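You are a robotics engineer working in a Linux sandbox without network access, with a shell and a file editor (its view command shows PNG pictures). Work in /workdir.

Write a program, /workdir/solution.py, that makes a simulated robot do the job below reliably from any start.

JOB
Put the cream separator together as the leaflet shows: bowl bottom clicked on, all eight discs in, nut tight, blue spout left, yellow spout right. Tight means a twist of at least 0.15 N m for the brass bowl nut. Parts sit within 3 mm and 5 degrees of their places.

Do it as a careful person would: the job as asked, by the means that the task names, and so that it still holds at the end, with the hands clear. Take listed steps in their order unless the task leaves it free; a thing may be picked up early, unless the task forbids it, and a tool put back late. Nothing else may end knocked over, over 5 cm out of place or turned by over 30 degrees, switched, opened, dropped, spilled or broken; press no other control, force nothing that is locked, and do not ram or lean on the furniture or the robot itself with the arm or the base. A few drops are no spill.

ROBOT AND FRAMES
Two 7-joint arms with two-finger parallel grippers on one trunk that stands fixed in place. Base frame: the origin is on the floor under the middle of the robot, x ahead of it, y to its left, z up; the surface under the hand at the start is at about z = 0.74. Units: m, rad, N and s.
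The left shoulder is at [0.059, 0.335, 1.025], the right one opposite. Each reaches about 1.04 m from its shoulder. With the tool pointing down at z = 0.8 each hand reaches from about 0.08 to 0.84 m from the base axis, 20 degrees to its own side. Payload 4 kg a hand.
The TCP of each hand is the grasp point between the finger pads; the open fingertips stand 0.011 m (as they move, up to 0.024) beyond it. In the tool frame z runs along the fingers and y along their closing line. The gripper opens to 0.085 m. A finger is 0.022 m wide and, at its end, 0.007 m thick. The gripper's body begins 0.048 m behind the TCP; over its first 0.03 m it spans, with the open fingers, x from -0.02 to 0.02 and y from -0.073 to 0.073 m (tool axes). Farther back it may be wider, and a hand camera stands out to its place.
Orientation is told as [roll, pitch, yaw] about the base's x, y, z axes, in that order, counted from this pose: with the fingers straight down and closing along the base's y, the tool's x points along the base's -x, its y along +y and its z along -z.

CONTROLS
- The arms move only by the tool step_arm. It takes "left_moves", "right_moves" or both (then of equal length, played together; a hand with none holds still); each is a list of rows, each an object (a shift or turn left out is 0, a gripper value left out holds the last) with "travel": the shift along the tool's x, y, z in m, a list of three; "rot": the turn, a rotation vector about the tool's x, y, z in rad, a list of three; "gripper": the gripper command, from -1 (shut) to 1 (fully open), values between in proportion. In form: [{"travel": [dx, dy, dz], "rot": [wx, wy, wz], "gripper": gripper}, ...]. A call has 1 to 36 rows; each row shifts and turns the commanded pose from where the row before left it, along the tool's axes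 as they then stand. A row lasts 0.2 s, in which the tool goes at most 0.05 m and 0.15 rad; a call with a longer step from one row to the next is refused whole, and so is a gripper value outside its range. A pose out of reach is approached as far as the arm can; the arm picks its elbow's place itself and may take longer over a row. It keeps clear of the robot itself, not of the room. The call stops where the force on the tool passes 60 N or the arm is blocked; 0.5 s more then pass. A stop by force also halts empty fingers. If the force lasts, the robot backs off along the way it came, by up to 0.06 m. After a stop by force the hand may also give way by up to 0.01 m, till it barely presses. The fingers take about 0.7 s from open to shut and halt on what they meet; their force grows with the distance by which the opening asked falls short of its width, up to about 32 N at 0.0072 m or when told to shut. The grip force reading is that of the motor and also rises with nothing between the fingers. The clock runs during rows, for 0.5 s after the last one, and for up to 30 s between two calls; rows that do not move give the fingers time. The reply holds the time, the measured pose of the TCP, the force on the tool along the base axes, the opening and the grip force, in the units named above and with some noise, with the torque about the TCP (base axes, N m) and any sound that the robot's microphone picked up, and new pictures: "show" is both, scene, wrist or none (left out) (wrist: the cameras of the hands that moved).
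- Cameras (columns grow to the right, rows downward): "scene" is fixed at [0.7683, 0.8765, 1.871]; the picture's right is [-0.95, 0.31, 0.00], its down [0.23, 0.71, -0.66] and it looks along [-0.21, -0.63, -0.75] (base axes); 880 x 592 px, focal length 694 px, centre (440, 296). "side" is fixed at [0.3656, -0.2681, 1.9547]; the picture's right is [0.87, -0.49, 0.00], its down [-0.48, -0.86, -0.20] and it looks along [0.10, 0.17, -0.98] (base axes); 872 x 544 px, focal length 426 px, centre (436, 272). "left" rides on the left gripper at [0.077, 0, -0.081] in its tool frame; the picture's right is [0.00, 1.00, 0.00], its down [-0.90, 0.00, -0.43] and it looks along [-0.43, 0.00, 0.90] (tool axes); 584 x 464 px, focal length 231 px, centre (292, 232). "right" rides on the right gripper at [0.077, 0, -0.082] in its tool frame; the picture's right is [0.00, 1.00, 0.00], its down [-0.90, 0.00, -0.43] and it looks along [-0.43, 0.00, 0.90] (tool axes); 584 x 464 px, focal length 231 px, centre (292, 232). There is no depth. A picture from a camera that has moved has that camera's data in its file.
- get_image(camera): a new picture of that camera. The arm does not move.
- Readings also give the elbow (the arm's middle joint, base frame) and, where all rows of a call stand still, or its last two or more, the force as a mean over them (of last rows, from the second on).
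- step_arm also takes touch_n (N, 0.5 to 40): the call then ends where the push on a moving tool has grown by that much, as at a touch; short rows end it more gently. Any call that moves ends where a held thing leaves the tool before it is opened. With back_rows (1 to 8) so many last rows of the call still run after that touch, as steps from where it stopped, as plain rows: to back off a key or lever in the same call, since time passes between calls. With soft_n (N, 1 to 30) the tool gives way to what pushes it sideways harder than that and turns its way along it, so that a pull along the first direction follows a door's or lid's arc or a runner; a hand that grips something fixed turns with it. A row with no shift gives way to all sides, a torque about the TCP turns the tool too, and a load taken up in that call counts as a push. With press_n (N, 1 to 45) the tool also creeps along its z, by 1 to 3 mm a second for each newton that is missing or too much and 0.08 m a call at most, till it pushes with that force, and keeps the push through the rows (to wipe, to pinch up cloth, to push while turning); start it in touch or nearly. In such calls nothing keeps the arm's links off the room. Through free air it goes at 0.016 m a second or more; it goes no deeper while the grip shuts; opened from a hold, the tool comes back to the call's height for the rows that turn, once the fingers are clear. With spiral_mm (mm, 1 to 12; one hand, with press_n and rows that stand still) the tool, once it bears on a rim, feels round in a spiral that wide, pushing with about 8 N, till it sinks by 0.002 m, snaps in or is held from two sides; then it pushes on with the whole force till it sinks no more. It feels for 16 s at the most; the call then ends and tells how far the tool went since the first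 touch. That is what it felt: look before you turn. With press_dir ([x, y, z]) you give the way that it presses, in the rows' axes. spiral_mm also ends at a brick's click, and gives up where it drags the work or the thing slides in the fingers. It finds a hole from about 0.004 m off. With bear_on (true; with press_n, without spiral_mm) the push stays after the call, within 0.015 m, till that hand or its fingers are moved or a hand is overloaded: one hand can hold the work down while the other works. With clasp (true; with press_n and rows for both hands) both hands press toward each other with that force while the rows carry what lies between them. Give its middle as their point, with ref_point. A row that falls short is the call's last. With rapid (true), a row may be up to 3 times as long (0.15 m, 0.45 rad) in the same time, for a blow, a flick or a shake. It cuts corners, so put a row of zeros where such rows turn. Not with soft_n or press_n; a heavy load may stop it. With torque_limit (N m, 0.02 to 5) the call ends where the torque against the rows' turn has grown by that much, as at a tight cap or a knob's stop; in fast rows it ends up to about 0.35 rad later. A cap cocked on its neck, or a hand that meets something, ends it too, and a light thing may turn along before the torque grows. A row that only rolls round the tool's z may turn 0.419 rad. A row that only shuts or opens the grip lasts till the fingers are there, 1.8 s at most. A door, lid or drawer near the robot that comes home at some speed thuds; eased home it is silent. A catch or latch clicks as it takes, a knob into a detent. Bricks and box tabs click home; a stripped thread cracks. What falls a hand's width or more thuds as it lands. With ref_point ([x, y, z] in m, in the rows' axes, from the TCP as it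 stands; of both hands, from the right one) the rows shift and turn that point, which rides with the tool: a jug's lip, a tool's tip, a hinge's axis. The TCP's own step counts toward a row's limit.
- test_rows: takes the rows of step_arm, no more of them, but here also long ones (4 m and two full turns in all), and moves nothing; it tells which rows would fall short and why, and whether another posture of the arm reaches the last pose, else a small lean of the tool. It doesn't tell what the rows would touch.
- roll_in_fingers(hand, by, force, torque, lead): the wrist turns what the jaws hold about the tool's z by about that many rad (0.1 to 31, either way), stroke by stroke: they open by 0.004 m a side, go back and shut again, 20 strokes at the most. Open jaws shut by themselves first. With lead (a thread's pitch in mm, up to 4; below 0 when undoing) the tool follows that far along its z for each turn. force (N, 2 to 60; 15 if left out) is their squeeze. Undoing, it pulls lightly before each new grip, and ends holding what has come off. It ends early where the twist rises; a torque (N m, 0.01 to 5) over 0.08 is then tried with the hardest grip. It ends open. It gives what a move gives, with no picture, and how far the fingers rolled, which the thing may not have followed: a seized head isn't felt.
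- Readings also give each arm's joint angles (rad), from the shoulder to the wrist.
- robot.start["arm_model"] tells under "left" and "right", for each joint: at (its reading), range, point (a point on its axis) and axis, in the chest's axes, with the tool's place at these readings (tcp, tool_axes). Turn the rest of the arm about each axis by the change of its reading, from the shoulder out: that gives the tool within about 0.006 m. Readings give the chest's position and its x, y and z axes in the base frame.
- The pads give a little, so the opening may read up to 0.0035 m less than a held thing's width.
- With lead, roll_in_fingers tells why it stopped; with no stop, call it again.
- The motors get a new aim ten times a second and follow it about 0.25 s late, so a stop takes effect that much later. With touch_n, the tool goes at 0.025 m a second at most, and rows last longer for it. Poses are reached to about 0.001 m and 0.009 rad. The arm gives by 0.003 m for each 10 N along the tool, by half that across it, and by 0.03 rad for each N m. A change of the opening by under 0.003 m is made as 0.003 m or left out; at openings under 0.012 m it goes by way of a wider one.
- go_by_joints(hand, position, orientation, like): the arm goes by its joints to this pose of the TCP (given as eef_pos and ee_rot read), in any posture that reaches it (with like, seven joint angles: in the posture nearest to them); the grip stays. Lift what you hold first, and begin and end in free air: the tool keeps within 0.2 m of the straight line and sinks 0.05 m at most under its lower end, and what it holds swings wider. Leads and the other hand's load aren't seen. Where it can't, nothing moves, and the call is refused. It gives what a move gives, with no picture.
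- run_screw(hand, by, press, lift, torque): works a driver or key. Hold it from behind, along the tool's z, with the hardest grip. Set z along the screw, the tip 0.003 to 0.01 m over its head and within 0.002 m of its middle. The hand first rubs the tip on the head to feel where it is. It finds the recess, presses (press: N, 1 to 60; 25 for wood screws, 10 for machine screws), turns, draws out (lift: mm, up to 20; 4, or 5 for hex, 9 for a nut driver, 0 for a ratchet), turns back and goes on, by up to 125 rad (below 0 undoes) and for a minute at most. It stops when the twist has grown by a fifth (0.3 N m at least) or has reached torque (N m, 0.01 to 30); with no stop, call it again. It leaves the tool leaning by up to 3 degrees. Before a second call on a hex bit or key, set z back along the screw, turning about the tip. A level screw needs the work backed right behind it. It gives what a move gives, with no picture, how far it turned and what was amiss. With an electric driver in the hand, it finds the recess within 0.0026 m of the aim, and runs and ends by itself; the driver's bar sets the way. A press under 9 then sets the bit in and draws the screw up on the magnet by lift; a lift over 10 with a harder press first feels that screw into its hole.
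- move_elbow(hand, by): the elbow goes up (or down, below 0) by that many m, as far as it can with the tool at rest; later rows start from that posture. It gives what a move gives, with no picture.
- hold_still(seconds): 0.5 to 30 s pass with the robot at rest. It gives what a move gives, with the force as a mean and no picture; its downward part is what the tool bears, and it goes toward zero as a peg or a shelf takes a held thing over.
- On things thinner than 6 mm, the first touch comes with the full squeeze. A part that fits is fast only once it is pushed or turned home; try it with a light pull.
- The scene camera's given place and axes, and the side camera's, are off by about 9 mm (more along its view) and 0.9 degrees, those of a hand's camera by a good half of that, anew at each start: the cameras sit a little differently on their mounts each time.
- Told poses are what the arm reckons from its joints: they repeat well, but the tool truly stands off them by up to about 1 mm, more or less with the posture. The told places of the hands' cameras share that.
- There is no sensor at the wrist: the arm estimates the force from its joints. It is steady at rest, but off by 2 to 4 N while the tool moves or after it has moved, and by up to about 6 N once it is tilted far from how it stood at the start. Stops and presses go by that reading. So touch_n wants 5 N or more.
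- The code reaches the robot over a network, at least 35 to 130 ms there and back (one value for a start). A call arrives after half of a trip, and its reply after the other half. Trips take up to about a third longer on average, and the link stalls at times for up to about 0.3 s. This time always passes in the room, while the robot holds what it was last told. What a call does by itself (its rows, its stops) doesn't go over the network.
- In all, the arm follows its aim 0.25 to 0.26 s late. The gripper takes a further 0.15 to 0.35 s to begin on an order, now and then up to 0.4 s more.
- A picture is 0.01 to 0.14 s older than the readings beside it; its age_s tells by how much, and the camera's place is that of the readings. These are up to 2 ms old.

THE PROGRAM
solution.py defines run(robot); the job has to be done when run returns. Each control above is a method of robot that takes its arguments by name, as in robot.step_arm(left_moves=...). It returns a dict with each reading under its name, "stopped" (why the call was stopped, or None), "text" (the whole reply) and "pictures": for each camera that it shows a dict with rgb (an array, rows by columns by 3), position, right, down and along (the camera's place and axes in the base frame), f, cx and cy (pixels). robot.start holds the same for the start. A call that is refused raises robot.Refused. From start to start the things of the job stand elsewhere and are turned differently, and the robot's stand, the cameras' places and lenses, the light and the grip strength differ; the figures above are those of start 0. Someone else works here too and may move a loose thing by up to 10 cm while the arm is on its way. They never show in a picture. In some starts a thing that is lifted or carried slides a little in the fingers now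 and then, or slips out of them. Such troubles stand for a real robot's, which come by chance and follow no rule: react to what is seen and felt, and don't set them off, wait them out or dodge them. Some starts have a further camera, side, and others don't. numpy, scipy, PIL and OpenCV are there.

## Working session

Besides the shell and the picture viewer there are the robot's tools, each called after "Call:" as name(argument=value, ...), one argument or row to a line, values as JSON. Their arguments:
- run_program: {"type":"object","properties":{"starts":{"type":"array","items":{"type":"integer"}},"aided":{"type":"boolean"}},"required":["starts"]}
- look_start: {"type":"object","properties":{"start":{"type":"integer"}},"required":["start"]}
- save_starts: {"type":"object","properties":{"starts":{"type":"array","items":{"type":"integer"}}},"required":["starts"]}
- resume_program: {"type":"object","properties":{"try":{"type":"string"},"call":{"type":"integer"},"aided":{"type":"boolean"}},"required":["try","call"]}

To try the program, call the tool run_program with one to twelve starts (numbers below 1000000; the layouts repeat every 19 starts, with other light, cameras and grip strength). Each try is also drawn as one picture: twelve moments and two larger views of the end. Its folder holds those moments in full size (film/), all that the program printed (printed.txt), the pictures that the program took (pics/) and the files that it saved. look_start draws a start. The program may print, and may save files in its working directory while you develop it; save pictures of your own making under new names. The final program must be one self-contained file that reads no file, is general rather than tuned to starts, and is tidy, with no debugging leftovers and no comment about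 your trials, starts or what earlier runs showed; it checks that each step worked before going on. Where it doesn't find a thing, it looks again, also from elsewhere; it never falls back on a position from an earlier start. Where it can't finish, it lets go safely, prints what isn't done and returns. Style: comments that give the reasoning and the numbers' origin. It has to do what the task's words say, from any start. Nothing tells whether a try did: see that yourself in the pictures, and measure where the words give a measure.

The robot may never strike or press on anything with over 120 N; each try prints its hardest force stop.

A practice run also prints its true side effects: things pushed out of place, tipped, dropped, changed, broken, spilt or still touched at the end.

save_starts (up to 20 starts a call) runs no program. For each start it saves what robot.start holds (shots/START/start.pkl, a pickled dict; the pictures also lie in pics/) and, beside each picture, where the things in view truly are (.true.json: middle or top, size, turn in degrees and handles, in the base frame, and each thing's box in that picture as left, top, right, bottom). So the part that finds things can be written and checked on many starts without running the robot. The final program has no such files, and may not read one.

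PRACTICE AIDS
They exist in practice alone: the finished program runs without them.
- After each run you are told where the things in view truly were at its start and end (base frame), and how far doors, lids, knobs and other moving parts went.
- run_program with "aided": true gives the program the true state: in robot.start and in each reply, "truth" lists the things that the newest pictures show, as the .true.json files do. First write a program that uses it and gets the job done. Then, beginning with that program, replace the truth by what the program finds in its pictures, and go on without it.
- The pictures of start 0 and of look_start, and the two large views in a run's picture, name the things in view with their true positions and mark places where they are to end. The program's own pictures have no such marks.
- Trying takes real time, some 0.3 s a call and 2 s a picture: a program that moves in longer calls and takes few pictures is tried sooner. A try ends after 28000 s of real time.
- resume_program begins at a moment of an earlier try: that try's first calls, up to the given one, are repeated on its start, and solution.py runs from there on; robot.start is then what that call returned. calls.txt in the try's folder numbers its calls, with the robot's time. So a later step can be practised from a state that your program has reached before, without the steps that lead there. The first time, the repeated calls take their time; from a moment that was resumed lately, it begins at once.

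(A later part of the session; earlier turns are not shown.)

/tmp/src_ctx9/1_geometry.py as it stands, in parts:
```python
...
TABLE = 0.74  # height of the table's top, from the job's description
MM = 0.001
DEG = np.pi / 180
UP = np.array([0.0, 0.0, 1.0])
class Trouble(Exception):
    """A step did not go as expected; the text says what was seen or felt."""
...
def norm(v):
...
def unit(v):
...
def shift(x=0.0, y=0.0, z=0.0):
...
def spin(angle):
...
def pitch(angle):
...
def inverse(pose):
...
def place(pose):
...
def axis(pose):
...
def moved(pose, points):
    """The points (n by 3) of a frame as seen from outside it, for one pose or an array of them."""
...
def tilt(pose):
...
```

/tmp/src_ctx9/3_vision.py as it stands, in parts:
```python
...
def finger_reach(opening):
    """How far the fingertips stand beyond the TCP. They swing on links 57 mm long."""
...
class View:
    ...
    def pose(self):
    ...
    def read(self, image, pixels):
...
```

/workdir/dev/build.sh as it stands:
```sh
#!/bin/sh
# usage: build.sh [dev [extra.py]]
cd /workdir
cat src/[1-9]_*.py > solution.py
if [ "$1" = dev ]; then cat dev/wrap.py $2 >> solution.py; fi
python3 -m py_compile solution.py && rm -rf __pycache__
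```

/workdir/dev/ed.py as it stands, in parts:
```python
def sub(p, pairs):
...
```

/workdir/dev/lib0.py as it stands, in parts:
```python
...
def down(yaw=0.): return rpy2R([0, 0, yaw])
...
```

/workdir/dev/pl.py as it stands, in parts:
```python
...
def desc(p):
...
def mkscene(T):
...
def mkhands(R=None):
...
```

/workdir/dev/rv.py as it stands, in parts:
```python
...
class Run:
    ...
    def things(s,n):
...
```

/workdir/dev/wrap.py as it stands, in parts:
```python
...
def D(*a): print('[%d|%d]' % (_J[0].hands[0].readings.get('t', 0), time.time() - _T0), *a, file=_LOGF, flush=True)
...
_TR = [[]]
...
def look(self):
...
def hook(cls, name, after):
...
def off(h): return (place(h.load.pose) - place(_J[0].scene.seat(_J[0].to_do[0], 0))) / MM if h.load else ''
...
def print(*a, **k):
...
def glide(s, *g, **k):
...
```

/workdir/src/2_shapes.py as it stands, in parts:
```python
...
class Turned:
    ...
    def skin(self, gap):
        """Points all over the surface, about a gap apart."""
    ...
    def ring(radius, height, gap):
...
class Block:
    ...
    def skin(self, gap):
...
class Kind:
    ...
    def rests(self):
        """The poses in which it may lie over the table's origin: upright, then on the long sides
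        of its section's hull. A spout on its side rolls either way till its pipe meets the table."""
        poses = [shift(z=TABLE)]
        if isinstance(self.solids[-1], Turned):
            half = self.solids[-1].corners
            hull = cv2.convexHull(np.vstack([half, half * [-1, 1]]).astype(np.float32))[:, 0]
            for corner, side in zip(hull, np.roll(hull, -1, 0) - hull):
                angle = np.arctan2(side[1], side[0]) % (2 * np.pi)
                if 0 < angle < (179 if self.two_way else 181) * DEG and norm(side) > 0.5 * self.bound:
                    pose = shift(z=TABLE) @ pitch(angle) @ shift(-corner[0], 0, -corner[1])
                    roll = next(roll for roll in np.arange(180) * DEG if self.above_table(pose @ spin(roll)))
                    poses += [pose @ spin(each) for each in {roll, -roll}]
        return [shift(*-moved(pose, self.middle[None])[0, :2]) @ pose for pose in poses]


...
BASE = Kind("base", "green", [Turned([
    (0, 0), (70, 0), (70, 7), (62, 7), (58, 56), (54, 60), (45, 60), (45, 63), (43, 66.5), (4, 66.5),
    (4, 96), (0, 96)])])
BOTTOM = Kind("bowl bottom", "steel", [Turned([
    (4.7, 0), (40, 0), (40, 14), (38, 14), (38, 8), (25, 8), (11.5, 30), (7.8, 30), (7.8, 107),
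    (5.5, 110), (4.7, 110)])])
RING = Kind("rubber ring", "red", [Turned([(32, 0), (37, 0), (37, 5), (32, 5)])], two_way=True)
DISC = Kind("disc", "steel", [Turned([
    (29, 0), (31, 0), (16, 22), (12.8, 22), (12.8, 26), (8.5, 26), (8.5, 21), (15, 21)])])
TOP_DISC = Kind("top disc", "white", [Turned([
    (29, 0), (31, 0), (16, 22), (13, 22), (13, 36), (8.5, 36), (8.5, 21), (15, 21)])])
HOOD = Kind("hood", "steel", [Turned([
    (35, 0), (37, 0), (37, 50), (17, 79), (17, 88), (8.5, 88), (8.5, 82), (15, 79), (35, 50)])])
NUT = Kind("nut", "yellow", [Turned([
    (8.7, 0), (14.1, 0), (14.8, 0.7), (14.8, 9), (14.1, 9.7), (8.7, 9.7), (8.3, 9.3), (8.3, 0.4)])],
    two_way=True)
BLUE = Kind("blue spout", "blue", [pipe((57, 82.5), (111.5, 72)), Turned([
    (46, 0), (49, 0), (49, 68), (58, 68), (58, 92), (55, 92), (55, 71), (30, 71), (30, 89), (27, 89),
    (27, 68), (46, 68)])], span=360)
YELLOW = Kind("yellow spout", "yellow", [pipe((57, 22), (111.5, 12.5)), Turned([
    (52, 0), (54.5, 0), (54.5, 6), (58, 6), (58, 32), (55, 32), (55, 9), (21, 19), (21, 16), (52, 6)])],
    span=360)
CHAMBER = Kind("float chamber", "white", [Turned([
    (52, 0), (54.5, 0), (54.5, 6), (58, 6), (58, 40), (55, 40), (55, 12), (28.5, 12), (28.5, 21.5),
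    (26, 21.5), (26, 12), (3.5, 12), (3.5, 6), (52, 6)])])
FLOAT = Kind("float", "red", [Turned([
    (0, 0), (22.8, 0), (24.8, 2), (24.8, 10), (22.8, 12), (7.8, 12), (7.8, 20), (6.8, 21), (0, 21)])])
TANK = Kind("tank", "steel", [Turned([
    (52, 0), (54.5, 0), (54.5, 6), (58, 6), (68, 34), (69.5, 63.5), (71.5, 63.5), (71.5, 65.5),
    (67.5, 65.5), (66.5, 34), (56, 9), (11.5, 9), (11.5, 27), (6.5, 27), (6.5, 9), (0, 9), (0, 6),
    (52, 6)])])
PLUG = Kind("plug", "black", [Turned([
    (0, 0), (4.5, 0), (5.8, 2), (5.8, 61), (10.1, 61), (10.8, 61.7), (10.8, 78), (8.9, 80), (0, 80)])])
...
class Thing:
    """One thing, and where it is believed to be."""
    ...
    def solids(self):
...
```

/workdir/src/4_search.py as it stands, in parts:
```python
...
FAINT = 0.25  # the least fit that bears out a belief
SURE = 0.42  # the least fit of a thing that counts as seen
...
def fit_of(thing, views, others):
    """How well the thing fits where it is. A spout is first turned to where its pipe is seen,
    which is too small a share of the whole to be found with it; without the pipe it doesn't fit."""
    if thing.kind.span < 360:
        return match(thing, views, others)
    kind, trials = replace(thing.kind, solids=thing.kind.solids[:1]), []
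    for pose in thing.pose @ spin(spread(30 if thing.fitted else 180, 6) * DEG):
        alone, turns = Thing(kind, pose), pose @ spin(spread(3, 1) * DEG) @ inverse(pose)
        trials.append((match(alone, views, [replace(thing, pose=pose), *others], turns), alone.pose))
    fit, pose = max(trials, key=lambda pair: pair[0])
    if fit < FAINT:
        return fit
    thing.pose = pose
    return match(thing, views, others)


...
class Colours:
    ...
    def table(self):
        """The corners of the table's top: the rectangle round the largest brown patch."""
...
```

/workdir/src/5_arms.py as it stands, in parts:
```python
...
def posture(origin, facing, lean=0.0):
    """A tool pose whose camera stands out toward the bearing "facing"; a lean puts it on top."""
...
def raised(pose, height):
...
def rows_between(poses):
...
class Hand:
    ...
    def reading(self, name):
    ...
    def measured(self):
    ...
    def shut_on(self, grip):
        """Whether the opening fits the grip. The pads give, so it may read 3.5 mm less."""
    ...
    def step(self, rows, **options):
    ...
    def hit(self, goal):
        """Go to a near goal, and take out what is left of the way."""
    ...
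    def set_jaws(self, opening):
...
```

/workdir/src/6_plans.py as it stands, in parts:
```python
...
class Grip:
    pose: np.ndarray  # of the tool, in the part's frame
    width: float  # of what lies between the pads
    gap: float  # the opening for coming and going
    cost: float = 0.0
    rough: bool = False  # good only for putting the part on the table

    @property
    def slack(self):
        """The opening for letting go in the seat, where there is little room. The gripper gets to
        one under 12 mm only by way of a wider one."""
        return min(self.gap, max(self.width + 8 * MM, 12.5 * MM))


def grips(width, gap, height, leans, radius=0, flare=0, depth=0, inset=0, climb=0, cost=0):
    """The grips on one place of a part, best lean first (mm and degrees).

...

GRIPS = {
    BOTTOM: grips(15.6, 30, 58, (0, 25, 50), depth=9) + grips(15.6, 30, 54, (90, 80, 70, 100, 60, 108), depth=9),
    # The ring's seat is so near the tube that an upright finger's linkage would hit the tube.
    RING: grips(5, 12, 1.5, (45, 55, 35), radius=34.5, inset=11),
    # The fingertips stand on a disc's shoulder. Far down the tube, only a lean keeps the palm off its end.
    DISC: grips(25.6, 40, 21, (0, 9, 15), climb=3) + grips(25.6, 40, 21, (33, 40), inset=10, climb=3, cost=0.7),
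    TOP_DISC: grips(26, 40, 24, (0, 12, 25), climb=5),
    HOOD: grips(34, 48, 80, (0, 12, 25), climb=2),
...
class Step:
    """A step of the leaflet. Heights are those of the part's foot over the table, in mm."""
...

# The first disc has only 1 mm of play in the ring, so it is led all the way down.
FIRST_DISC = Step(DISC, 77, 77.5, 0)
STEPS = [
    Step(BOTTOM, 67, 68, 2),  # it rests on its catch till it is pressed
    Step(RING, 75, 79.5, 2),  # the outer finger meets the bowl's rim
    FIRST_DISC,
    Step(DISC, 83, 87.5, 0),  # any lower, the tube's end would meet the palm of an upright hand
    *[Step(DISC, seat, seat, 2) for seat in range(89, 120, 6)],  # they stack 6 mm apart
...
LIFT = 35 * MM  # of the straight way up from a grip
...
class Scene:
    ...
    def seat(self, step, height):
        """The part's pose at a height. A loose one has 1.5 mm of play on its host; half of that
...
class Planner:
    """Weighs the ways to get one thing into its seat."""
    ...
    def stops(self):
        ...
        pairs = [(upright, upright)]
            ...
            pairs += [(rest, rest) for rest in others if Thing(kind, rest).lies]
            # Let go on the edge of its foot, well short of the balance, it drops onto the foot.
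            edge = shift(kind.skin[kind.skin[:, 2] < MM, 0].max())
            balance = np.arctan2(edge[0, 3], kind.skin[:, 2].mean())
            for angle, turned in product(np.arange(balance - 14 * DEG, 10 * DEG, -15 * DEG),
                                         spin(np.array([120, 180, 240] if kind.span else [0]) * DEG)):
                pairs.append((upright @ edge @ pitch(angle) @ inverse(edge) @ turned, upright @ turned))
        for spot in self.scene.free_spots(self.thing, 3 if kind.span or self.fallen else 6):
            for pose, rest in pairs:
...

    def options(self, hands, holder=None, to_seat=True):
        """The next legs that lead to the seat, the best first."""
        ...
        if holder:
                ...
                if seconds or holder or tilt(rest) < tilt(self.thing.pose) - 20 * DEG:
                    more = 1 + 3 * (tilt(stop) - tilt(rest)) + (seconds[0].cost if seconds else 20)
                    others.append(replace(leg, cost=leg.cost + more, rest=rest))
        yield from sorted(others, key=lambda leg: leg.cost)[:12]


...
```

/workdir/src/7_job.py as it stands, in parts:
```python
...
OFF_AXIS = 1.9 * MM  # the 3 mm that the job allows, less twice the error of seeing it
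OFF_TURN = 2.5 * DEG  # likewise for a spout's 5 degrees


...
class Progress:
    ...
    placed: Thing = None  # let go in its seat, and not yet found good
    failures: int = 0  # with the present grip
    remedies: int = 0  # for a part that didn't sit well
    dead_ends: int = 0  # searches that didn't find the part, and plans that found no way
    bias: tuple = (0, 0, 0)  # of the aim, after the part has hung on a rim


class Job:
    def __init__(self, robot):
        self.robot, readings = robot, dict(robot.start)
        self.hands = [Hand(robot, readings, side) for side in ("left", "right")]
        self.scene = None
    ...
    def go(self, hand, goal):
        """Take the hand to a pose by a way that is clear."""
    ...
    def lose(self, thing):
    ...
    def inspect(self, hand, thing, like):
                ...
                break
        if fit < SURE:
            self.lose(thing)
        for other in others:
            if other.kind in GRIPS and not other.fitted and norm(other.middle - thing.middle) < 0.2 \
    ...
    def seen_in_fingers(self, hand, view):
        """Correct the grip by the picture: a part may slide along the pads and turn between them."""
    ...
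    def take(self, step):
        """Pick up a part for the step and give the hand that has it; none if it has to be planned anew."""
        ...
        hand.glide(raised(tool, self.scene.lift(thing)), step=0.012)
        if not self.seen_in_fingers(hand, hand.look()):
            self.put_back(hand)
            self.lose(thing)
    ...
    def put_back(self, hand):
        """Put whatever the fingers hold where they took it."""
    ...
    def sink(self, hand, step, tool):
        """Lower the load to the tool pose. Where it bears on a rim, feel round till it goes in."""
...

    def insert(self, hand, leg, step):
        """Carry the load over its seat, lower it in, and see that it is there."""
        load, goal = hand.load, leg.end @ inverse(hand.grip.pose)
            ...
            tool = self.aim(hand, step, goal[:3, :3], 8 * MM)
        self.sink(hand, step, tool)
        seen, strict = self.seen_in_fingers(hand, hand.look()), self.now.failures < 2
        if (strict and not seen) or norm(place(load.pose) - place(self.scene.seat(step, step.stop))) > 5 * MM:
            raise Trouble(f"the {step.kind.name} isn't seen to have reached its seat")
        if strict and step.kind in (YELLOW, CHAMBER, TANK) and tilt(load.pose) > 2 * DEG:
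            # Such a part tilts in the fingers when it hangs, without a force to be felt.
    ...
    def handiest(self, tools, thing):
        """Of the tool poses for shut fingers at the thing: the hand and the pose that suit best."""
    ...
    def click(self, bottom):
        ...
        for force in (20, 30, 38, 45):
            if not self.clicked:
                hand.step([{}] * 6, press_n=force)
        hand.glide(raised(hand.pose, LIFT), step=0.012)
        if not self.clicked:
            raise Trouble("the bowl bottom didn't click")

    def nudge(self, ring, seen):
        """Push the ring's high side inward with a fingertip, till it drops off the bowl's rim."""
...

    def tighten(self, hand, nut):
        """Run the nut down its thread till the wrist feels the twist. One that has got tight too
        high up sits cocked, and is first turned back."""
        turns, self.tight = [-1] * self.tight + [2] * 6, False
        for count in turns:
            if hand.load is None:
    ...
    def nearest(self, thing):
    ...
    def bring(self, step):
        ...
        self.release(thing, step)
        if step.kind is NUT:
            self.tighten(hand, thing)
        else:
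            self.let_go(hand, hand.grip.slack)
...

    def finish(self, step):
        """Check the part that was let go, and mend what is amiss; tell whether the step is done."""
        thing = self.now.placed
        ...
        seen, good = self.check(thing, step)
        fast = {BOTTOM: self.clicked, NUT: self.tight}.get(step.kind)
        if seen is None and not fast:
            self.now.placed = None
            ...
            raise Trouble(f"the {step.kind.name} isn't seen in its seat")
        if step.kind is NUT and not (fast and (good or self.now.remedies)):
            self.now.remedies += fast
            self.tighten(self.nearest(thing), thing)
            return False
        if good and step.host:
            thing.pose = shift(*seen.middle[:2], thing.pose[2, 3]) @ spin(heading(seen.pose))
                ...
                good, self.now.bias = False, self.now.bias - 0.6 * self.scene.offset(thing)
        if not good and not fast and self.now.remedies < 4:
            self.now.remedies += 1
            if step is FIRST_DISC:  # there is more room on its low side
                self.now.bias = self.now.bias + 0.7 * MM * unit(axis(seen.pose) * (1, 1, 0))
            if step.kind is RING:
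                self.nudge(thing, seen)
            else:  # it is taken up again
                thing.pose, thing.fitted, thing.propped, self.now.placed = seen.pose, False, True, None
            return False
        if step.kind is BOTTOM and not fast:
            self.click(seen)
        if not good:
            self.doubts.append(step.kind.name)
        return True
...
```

```bash
cd /workdir; cp -r src /tmp/src_ctx10; cat > /tmp/e.py <<'E'
exec(open('dev/ed.py').read())
sub('src/2_shapes.py',[
('''        """The poses in which it may lie over the table's origin: upright, then on the long sides
        of its section's hull. A spout on its side rolls either way till its pipe meets the table."""
        poses = [shift(z=TABLE)]
        if isinstance(self.solids[-1], Turned):
            half = self.solids[-1].corners
''','''        """The poses in which it may lie over the table's origin: upright, then on those long sides
        of its section's hull that its weight falls within. A spout on its side rolls either way
        till its pipe meets the table."""
        poses = [shift(z=TABLE)]
        if isinstance(self.solids[-1], Turned):
            half, weight = self.solids[-1].corners, np.array([0, self.skin[:, 2].mean()])
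'''),
('''                if 0 < angle < (179 if self.two_way else 181) * DEG and norm(side) > 0.5 * self.bound:
''','''                stable = norm(side) > 0.5 * self.bound and 0 < (weight - corner) @ side < side @ side
                if stable and 0 < angle < (179 if self.two_way else 181) * DEG:
'''),
])
sub('src/4_search.py',[
('''    if fit < FAINT:
        return fit
''','''    if fit < (0.15 if thing.fitted else FAINT):  # in its seat, it is seen against its own colour
        return fit
'''),
])
sub('src/6_plans.py',[
('''            # Let go on the edge of its foot, well short of the balance, it drops onto the foot.
''','''            # Let go on the edge of its foot, well short of the balance, it tips onto the foot. A wrist
            # that has turned it over has its camera below, and may have to stay a little higher.
'''),
('''            for angle, turned in product(np.arange(balance - 14 * DEG, 10 * DEG, -15 * DEG),
                                         spin(np.array([120, 180, 240] if kind.span else [0]) * DEG)):
                pairs.append((upright @ edge @ pitch(angle) @ inverse(edge) @ turned, upright @ turned))
''','''            angles = np.arange(balance - 14 * DEG, 10 * DEG, -15 * DEG)
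            tips = [(angle, 0) for angle in angles] + list(product(angles[:1], (15 * MM, 30 * MM)))
            turns = spin(np.array([120, 180, 240] if kind.span else [0]) * DEG)
            for (angle, height), turned in product(tips, turns):
                pairs.append((raised(upright, height) @ edge @ pitch(angle) @ inverse(edge) @ turned, upright @ turned))
'''),
('''                    more = 1 + 3 * (tilt(stop) - tilt(rest)) + (seconds[0].cost if seconds else 20)
''','''                    fall = (stop - rest)[2] @ np.r_[kind.middle, 1]
                    more = 1 + fall / (12 * MM) + 2 * (tilt(stop) - tilt(rest)) + (seconds[0].cost if seconds else 20)
'''),
('''# The first disc has only 1 mm of play in the ring, so it is led all the way down.
FIRST_DISC = Step(DISC, 77, 77.5, 0)
''','''# The first disc has less than 1 mm of play in the ring, so it is led all the way down.
FIRST_DISC = Step(DISC, 77, 77, 0)
'''),
('''    DISC: grips(25.6, 40, 21, (0, 9, 15), climb=3) + grips(25.6, 40, 21, (33, 40), inset=10, climb=3, cost=0.7),
''','''    DISC: grips(25.6, 40, 21, (0, 9, 15), climb=3) + LEANING_DISC_GRIPS,
'''),
('''GRIPS = {
    BOTTOM:''','''# Far down the tube, only a lean keeps the palm off the tube's end.
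LEANING_DISC_GRIPS = grips(25.6, 40, 21, (33, 40), inset=10, climb=3, cost=0.7)
GRIPS = {
    BOTTOM:'''),
('''    # The fingertips stand on a disc's shoulder. Far down the tube, only a lean keeps the palm off its end.
''','''    # The fingertips stand on a disc's shoulder.
'''),
])
sub('src/7_job.py',[
('''OFF_TURN = 2.5 * DEG  # likewise for a spout's 5 degrees
''','''OFF_TURN = 3 * DEG  # likewise for a spout's 5 degrees
'''),
('''    bias: tuple = (0, 0, 0)  # of the aim, after the part has hung on a rim
''','''    bias: tuple = (0, 0, 0)  # of the aim, after the part has hung on a rim

    @property
    def strict(self):
        """Whether to insist on a clear sight of the part. A dark one before the dark base gives none."""
        return self.failures < 2
'''),
('''    failures: int = 0  # with the present grip
''','''    failures: int = 0  # since the part was last picked up
'''),
('''        if fit < SURE:
            self.lose(thing)
        for other in others:''','''        if fit < (SURE if self.now.strict else FAINT):
            self.lose(thing)
        for other in others:'''),
('''        if not self.seen_in_fingers(hand, hand.look()):
            self.put_back(hand)''','''        if not self.seen_in_fingers(hand, hand.look()) and self.now.strict:
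            self.put_back(hand)'''),
('''    def insert(self, hand, leg, step):
''','''    def stir(self, hand, depth):
        """Lower the first disc in small circles, so that its edge finds the inside of the ring.
        Their 1.8 mm take up its play round the tube, whichever way the aim is off."""
        shares = np.arange(1, 36) / 35
        angles = 6 * np.pi * shares
        circles = shift(1.8 * MM * np.cos(angles), 1.8 * MM * np.sin(angles), -depth * shares) @ hand.pose
        hand.step(rows_between(np.array([hand.pose, *circles, raised(hand.pose, -depth)])))

    def insert(self, hand, leg, step):
'''),
('''        self.sink(hand, step, tool)
        seen, strict = self.seen_in_fingers(hand, hand.look()), self.now.failures < 2
        if (strict and not seen) or norm(place(load.pose) - place(self.scene.seat(step, step.stop))) > 5 * MM:
            raise Trouble(f"the {step.kind.name} isn't seen to have reached its seat")
        if strict and step.kind''','''        self.sink(hand, step, raised(tool, 4 * MM) if step is FIRST_DISC else tool)
        if step is FIRST_DISC:
            self.stir(hand, hand.pose[2, 3] - tool[2, 3] + 0.5 * MM)
        grip, strict = hand.grip, self.now.strict
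        seen = self.seen_in_fingers(hand, hand.look())
        if (strict and not seen) or norm(place(load.pose) - place(self.scene.seat(step, step.stop))) > 5 * MM:
            hand.grip = grip  # the seat's edges may have misled; a look in free air will tell
            raise Trouble(f"the {step.kind.name} isn't seen to have reached its seat")
        if strict and step.kind'''),
('''    @property
    def clicked(self):
        return any("snap" in hand.heard for hand in self.hands)

    def click(self, bottom):
        """Press the bowl bottom's tube with shut fingertips till its catch is heard to take."""
        end = moved(bottom.pose, UP[None] * BOTTOM.height)[0] + finger_reach(0) * UP
        hand, tool = self.handiest(posture(end, np.arange(12) * 30 * DEG), bottom)
''','''    @property
    def clicks(self):
        return sum(hand.heard.count("snap") for hand in self.hands)

    def click(self, thing):
        """Press the bowl bottom's tube, or the nut on it, with shut fingertips till the catch is heard."""
        end, before = moved(thing.pose, UP[None] * thing.kind.height)[0] + finger_reach(0) * UP, self.clicks
        hand, tool = self.handiest(posture(end, np.arange(12) * 30 * DEG), thing)
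'''),
('''            if not self.clicked:
                hand.step([{}] * 6, press_n=force)
        hand.glide(raised(hand.pose, LIFT), step=0.012)
        if not self.clicked:
            raise Trouble("the bowl bottom didn't click")
''','''            if self.clicks == before:
                hand.step([{}] * 6, press_n=force)
        hand.glide(raised(hand.pose, LIFT), step=0.012)
'''),
('''    def tighten(self, hand, nut):
''','''    def reseat(self, disc):
        """Take the first disc by its neck where it hangs, and stir it in. Lifted at a tilt, it would
        jam on the tube."""
        grip = LEANING_DISC_GRIPS[0]
        hand, tool = self.handiest(disc.pose @ spin(np.arange(12) * 30 * DEG) @ grip.pose, disc)
        hand.set_jaws(grip.gap)
        self.go(hand, raised(tool, 0.02))
        hand.hit(raised(tool, 0.01))
        if not hand.glide(tool, step=2 * MM, touch_n=15):
            hand.set_jaws(0)
            if hand.shut_on(grip):
                self.stir(hand, 2.5 * MM)
            hand.set_jaws(grip.slack)
        hand.glide(raised(hand.pose, 8 * MM), raised(hand.pose, LIFT), step=0.012)

    def tighten(self, hand, nut):
'''),
('''        turns, self.tight = [-1] * self.tight + [2] * 6, False
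''','''        turns, self.tight = [-1] * self.tight + [2] * 4, False  # the thread is five turns long
'''),
('''        fast = {BOTTOM: self.clicked, NUT: self.tight}.get(step.kind)
''','''        fast = {BOTTOM: self.clicks > 0, NUT: self.tight}.get(step.kind)
'''),
('''        if step.kind is NUT and not (fast and (good or self.now.remedies)):
            self.now.remedies += fast
            self.tighten(self.nearest(thing), thing)
            return False
        if good and step.host:''','''        if step.kind is NUT:
            good = fast and (good or self.now.remedies > 0)
        if good and step.host:'''),
('''        if not good and not fast and self.now.remedies < 4:
            self.now.remedies += 1
            if step is FIRST_DISC:  # there is more room on its low side
                self.now.bias = self.now.bias + 0.7 * MM * unit(axis(seen.pose) * (1, 1, 0))
            if step.kind is RING:
                self.nudge(thing, seen)
            else:  # it is taken up again
                thing.pose, thing.fitted, thing.propped, self.now.placed = seen.pose, False, True, None
            return False
        if step.kind is BOTTOM and not fast:
            self.click(seen)
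        if not good:
''','''        if not good and self.now.remedies < {BOTTOM: 0 if fast else 4, NUT: 2}.get(step.kind, 4):
            self.now.remedies += 1
            self.mend(step, thing, seen)
            return False
        if step.kind is BOTTOM and not fast:
            self.click(seen)
            if not self.clicks:
                raise Trouble("the bowl bottom didn't click")
        if not good:
'''),
('''    def finish(self, step):
''','''    def mend(self, step, thing, seen):
        """Do what helps a part that doesn't sit well. Most are taken up again."""
        if step.kind is RING:
            self.nudge(thing, seen)
        elif step is FIRST_DISC:
            self.reseat(thing)
        elif step.kind is NUT:
            if not self.tight:  # the bowl turns with the nut if it has come off its catch
                self.click(seen)
            self.tighten(self.nearest(thing), thing)
        else:
            thing.pose, thing.fitted, thing.propped, self.now.placed = seen.pose, False, True, None

    def finish(self, step):
'''),
])
E
python3 /tmp/e.py
cat > /tmp/a.py <<'E'
exec(open('dev/pl.py').read())
hs=mkhands()
for k in (DISC,TOP_DISC,HOOD,NUT,BLUE,YELLOW,CHAMBER,FLOAT,TANK,PLUG,BOTTOM):
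  i=next(i for i,s in enumerate(STEPS) if s.kind is k)+3*(k is DISC); st=STEPS[i]
  for rest in k.rests()[1:]:
    base=Thing(BASE,shift(.54,0,TABLE),True); sc=mkscene([base])
    for s in STEPS[:i]: sc.things.append(Thing(s.kind,sc.seat(s,s.seat),True))
    th=Thing(k,shift(.6,.25)@rest); sc.things.append(th); t=time.time()
    legs=list(islice(Planner(sc,th,st).options(hs),2))
    print(k.name,'%d'%(tilt(rest)/DEG),'%.0fs'%(time.time()-t),[ (l.hand.side,'c%.1f'%l.cost,desc(l.start)[-9:],desc(l.end)[-9:],'seat' if l.rest is None else '>%d>%d drop %.0f'%(tilt(l.end@inverse(l.grip.pose))/DEG,tilt(l.rest)/DEG,(moved(l.end@inverse(l.grip.pose),k.skin)[:,2].min()-TABLE)/MM)) for l in legs[:1]],flush=True)
E
timeout 560 python3 /tmp/a.py
```

```text
disc 179 2s [('right', 'c8.3', ' f44 l69)', 'f-45 l54)', '>55>0 drop 30')]
top disc 116 3s [('left', 'c4.5', '6 f3 l30)', 'f-52 l56)', '>35>0 drop 0')]
top disc 179 2s [('left', 'c7.8', 'f-75 l40)', 'f-90 l89)', '>50>0 drop 30')]
hood 117 4s [('left', 'c3.0', '2 f0 l17)', 'f-92 l31)', '>90>90 drop -0')]
hood 179 3s [('right', 'c2.7', ' f44 l89)', ' f89 l15)', '>90>90 drop 0')]
hood 90 3s [('left', 'c2.0', '9 f0 l20)', 'f-59 l70)', '>0>0 drop 0')]
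nut 90 3s [('left', 'c3.5', '1 f0 l20)', 'f-90 l42)', '>27>0 drop 0')]
blue spout 179 18s [('left', 'c22.0', ' f60 l40)', 'f-45 l57)', '>82>82 drop -1')]
blue spout 82 1s []
blue spout 82 1s []
yellow spout 179 40s [('right', 'c7.4', ' f59 l66)', 'f-48 l77)', '>60>0 drop -0')]
float chamber 179 9s [('right', 'c7.2', ' f44 l66)', 'f-49 l78)', '>59>0 drop 0')]
float chamber 90 0s []
float 150 3s [('left', 'c5.6', ' f11 l32)', 'f-89 l64)', '>57>0 drop -1')]
float 179 2s [('left', 'c22.0', '8 f0 l29)', ' f-76 l7)', '>150>150 drop 0')]
tank 179 5s [('left', 'c6.2', ' f75 l60)', 'f-45 l72)', '>47>0 drop 0')]
plug 85 0s [('left', 'c2.1', '7 f0 l25)', 'f-45 l59)', 'seat')]
bowl bottom 109 0s [('left', 'c0.0', '9 f0 l19)', 'f-59 l90)', 'seat')]
```

```bash
cd /workdir; cat > dev/x29.py <<'E'

_finish = Job.finish; _FORCE = [3]
def tz(disc):
    t = min((t for t in _TR[0] if 'separator disc' in t['name']), key=lambda t: norm(t['centre'] - disc.middle), default=None)
    return t and (t['tilt'], t['centre'][2])
def finish(s, st):
    th = s.now.placed; r = _finish(s, st)
    if st is FIRST_DISC:
        D('RESULT', 'done' if r else 'mended', tz(th))
        if r and _FORCE[0]:
            _FORCE[0] -= 1; s.now.remedies = 0; D('SPOIL'); stir = Job.stir
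            def drop(s, h, d):
                a = np.random.default_rng(_FORCE[0]).uniform(0, 7); p = h.pose
                h.hit(raised(p, 8 * MM)); h.hit(shift(1.2 * MM * np.cos(a), 1.2 * MM * np.sin(a), 8 * MM) @ p)
            Job.stir = drop
            try: s.reseat(th)
            finally: Job.stir = stir
            return False
    return r
Job.finish = finish
_init2 = Job.__init__
def init2(s, robot): _init2(s, robot); s.to_do = STEPS[:5]
Job.__init__ = init2
Job.true_up = lambda s: True
E
cat >> dev/wrap.py <<'E'
hook(Job, 'stir', lambda s, r, h, d: D('  stir %.1f' % (d / MM), off(h), 'z %.1f op %.1f' % (h.measured[2, 3] / MM, h.opening / MM), h.reading('wrist_force')))
hook(Job, 'reseat', lambda s, r, d: D('  RESEAT'))
E
dev/build.sh dev dev/x29.py
cat > /tmp/b.py <<'E'
exec(open('dev/pl.py').read())
hs=mkhands()
for k in (TOP_DISC,HOOD,NUT,BLUE,CHAMBER,FLOAT,PLUG):
  i=next(i for i,s in enumerate(STEPS) if s.kind is k)+3*(k is DISC); st=STEPS[i]
  for rest in [r for r in k.rests()[1:] if Thing(k,r).lies][:2]:
    out=[]
    for yaw in range(0,360,45):
      base=Thing(BASE,shift(.54,0,TABLE),True); sc=mkscene([base])
      for s in STEPS[:i]: sc.things.append(Thing(s.kind,sc.seat(s,s.seat),True))
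      th=Thing(k,shift(.6,.25)@spin(yaw*DEG)@rest); sc.things.append(th); t=time.time()
      legs=list(islice(Planner(sc,th,st).options(hs),1))
      out.append('-' if not legs else 'c%.0f:'%legs[0].cost+('seat' if legs[0].rest is None else '%d>%d'%(tilt(legs[0].end@inverse(legs[0].grip.pose))/DEG,tilt(legs[0].rest)/DEG)))
    print(k.name,'%d'%(tilt(rest)/DEG),*out,flush=True)
E
(python3 /tmp/b.py > /tmp/b.out 2>&1 &)
```

```text
(no output)
```

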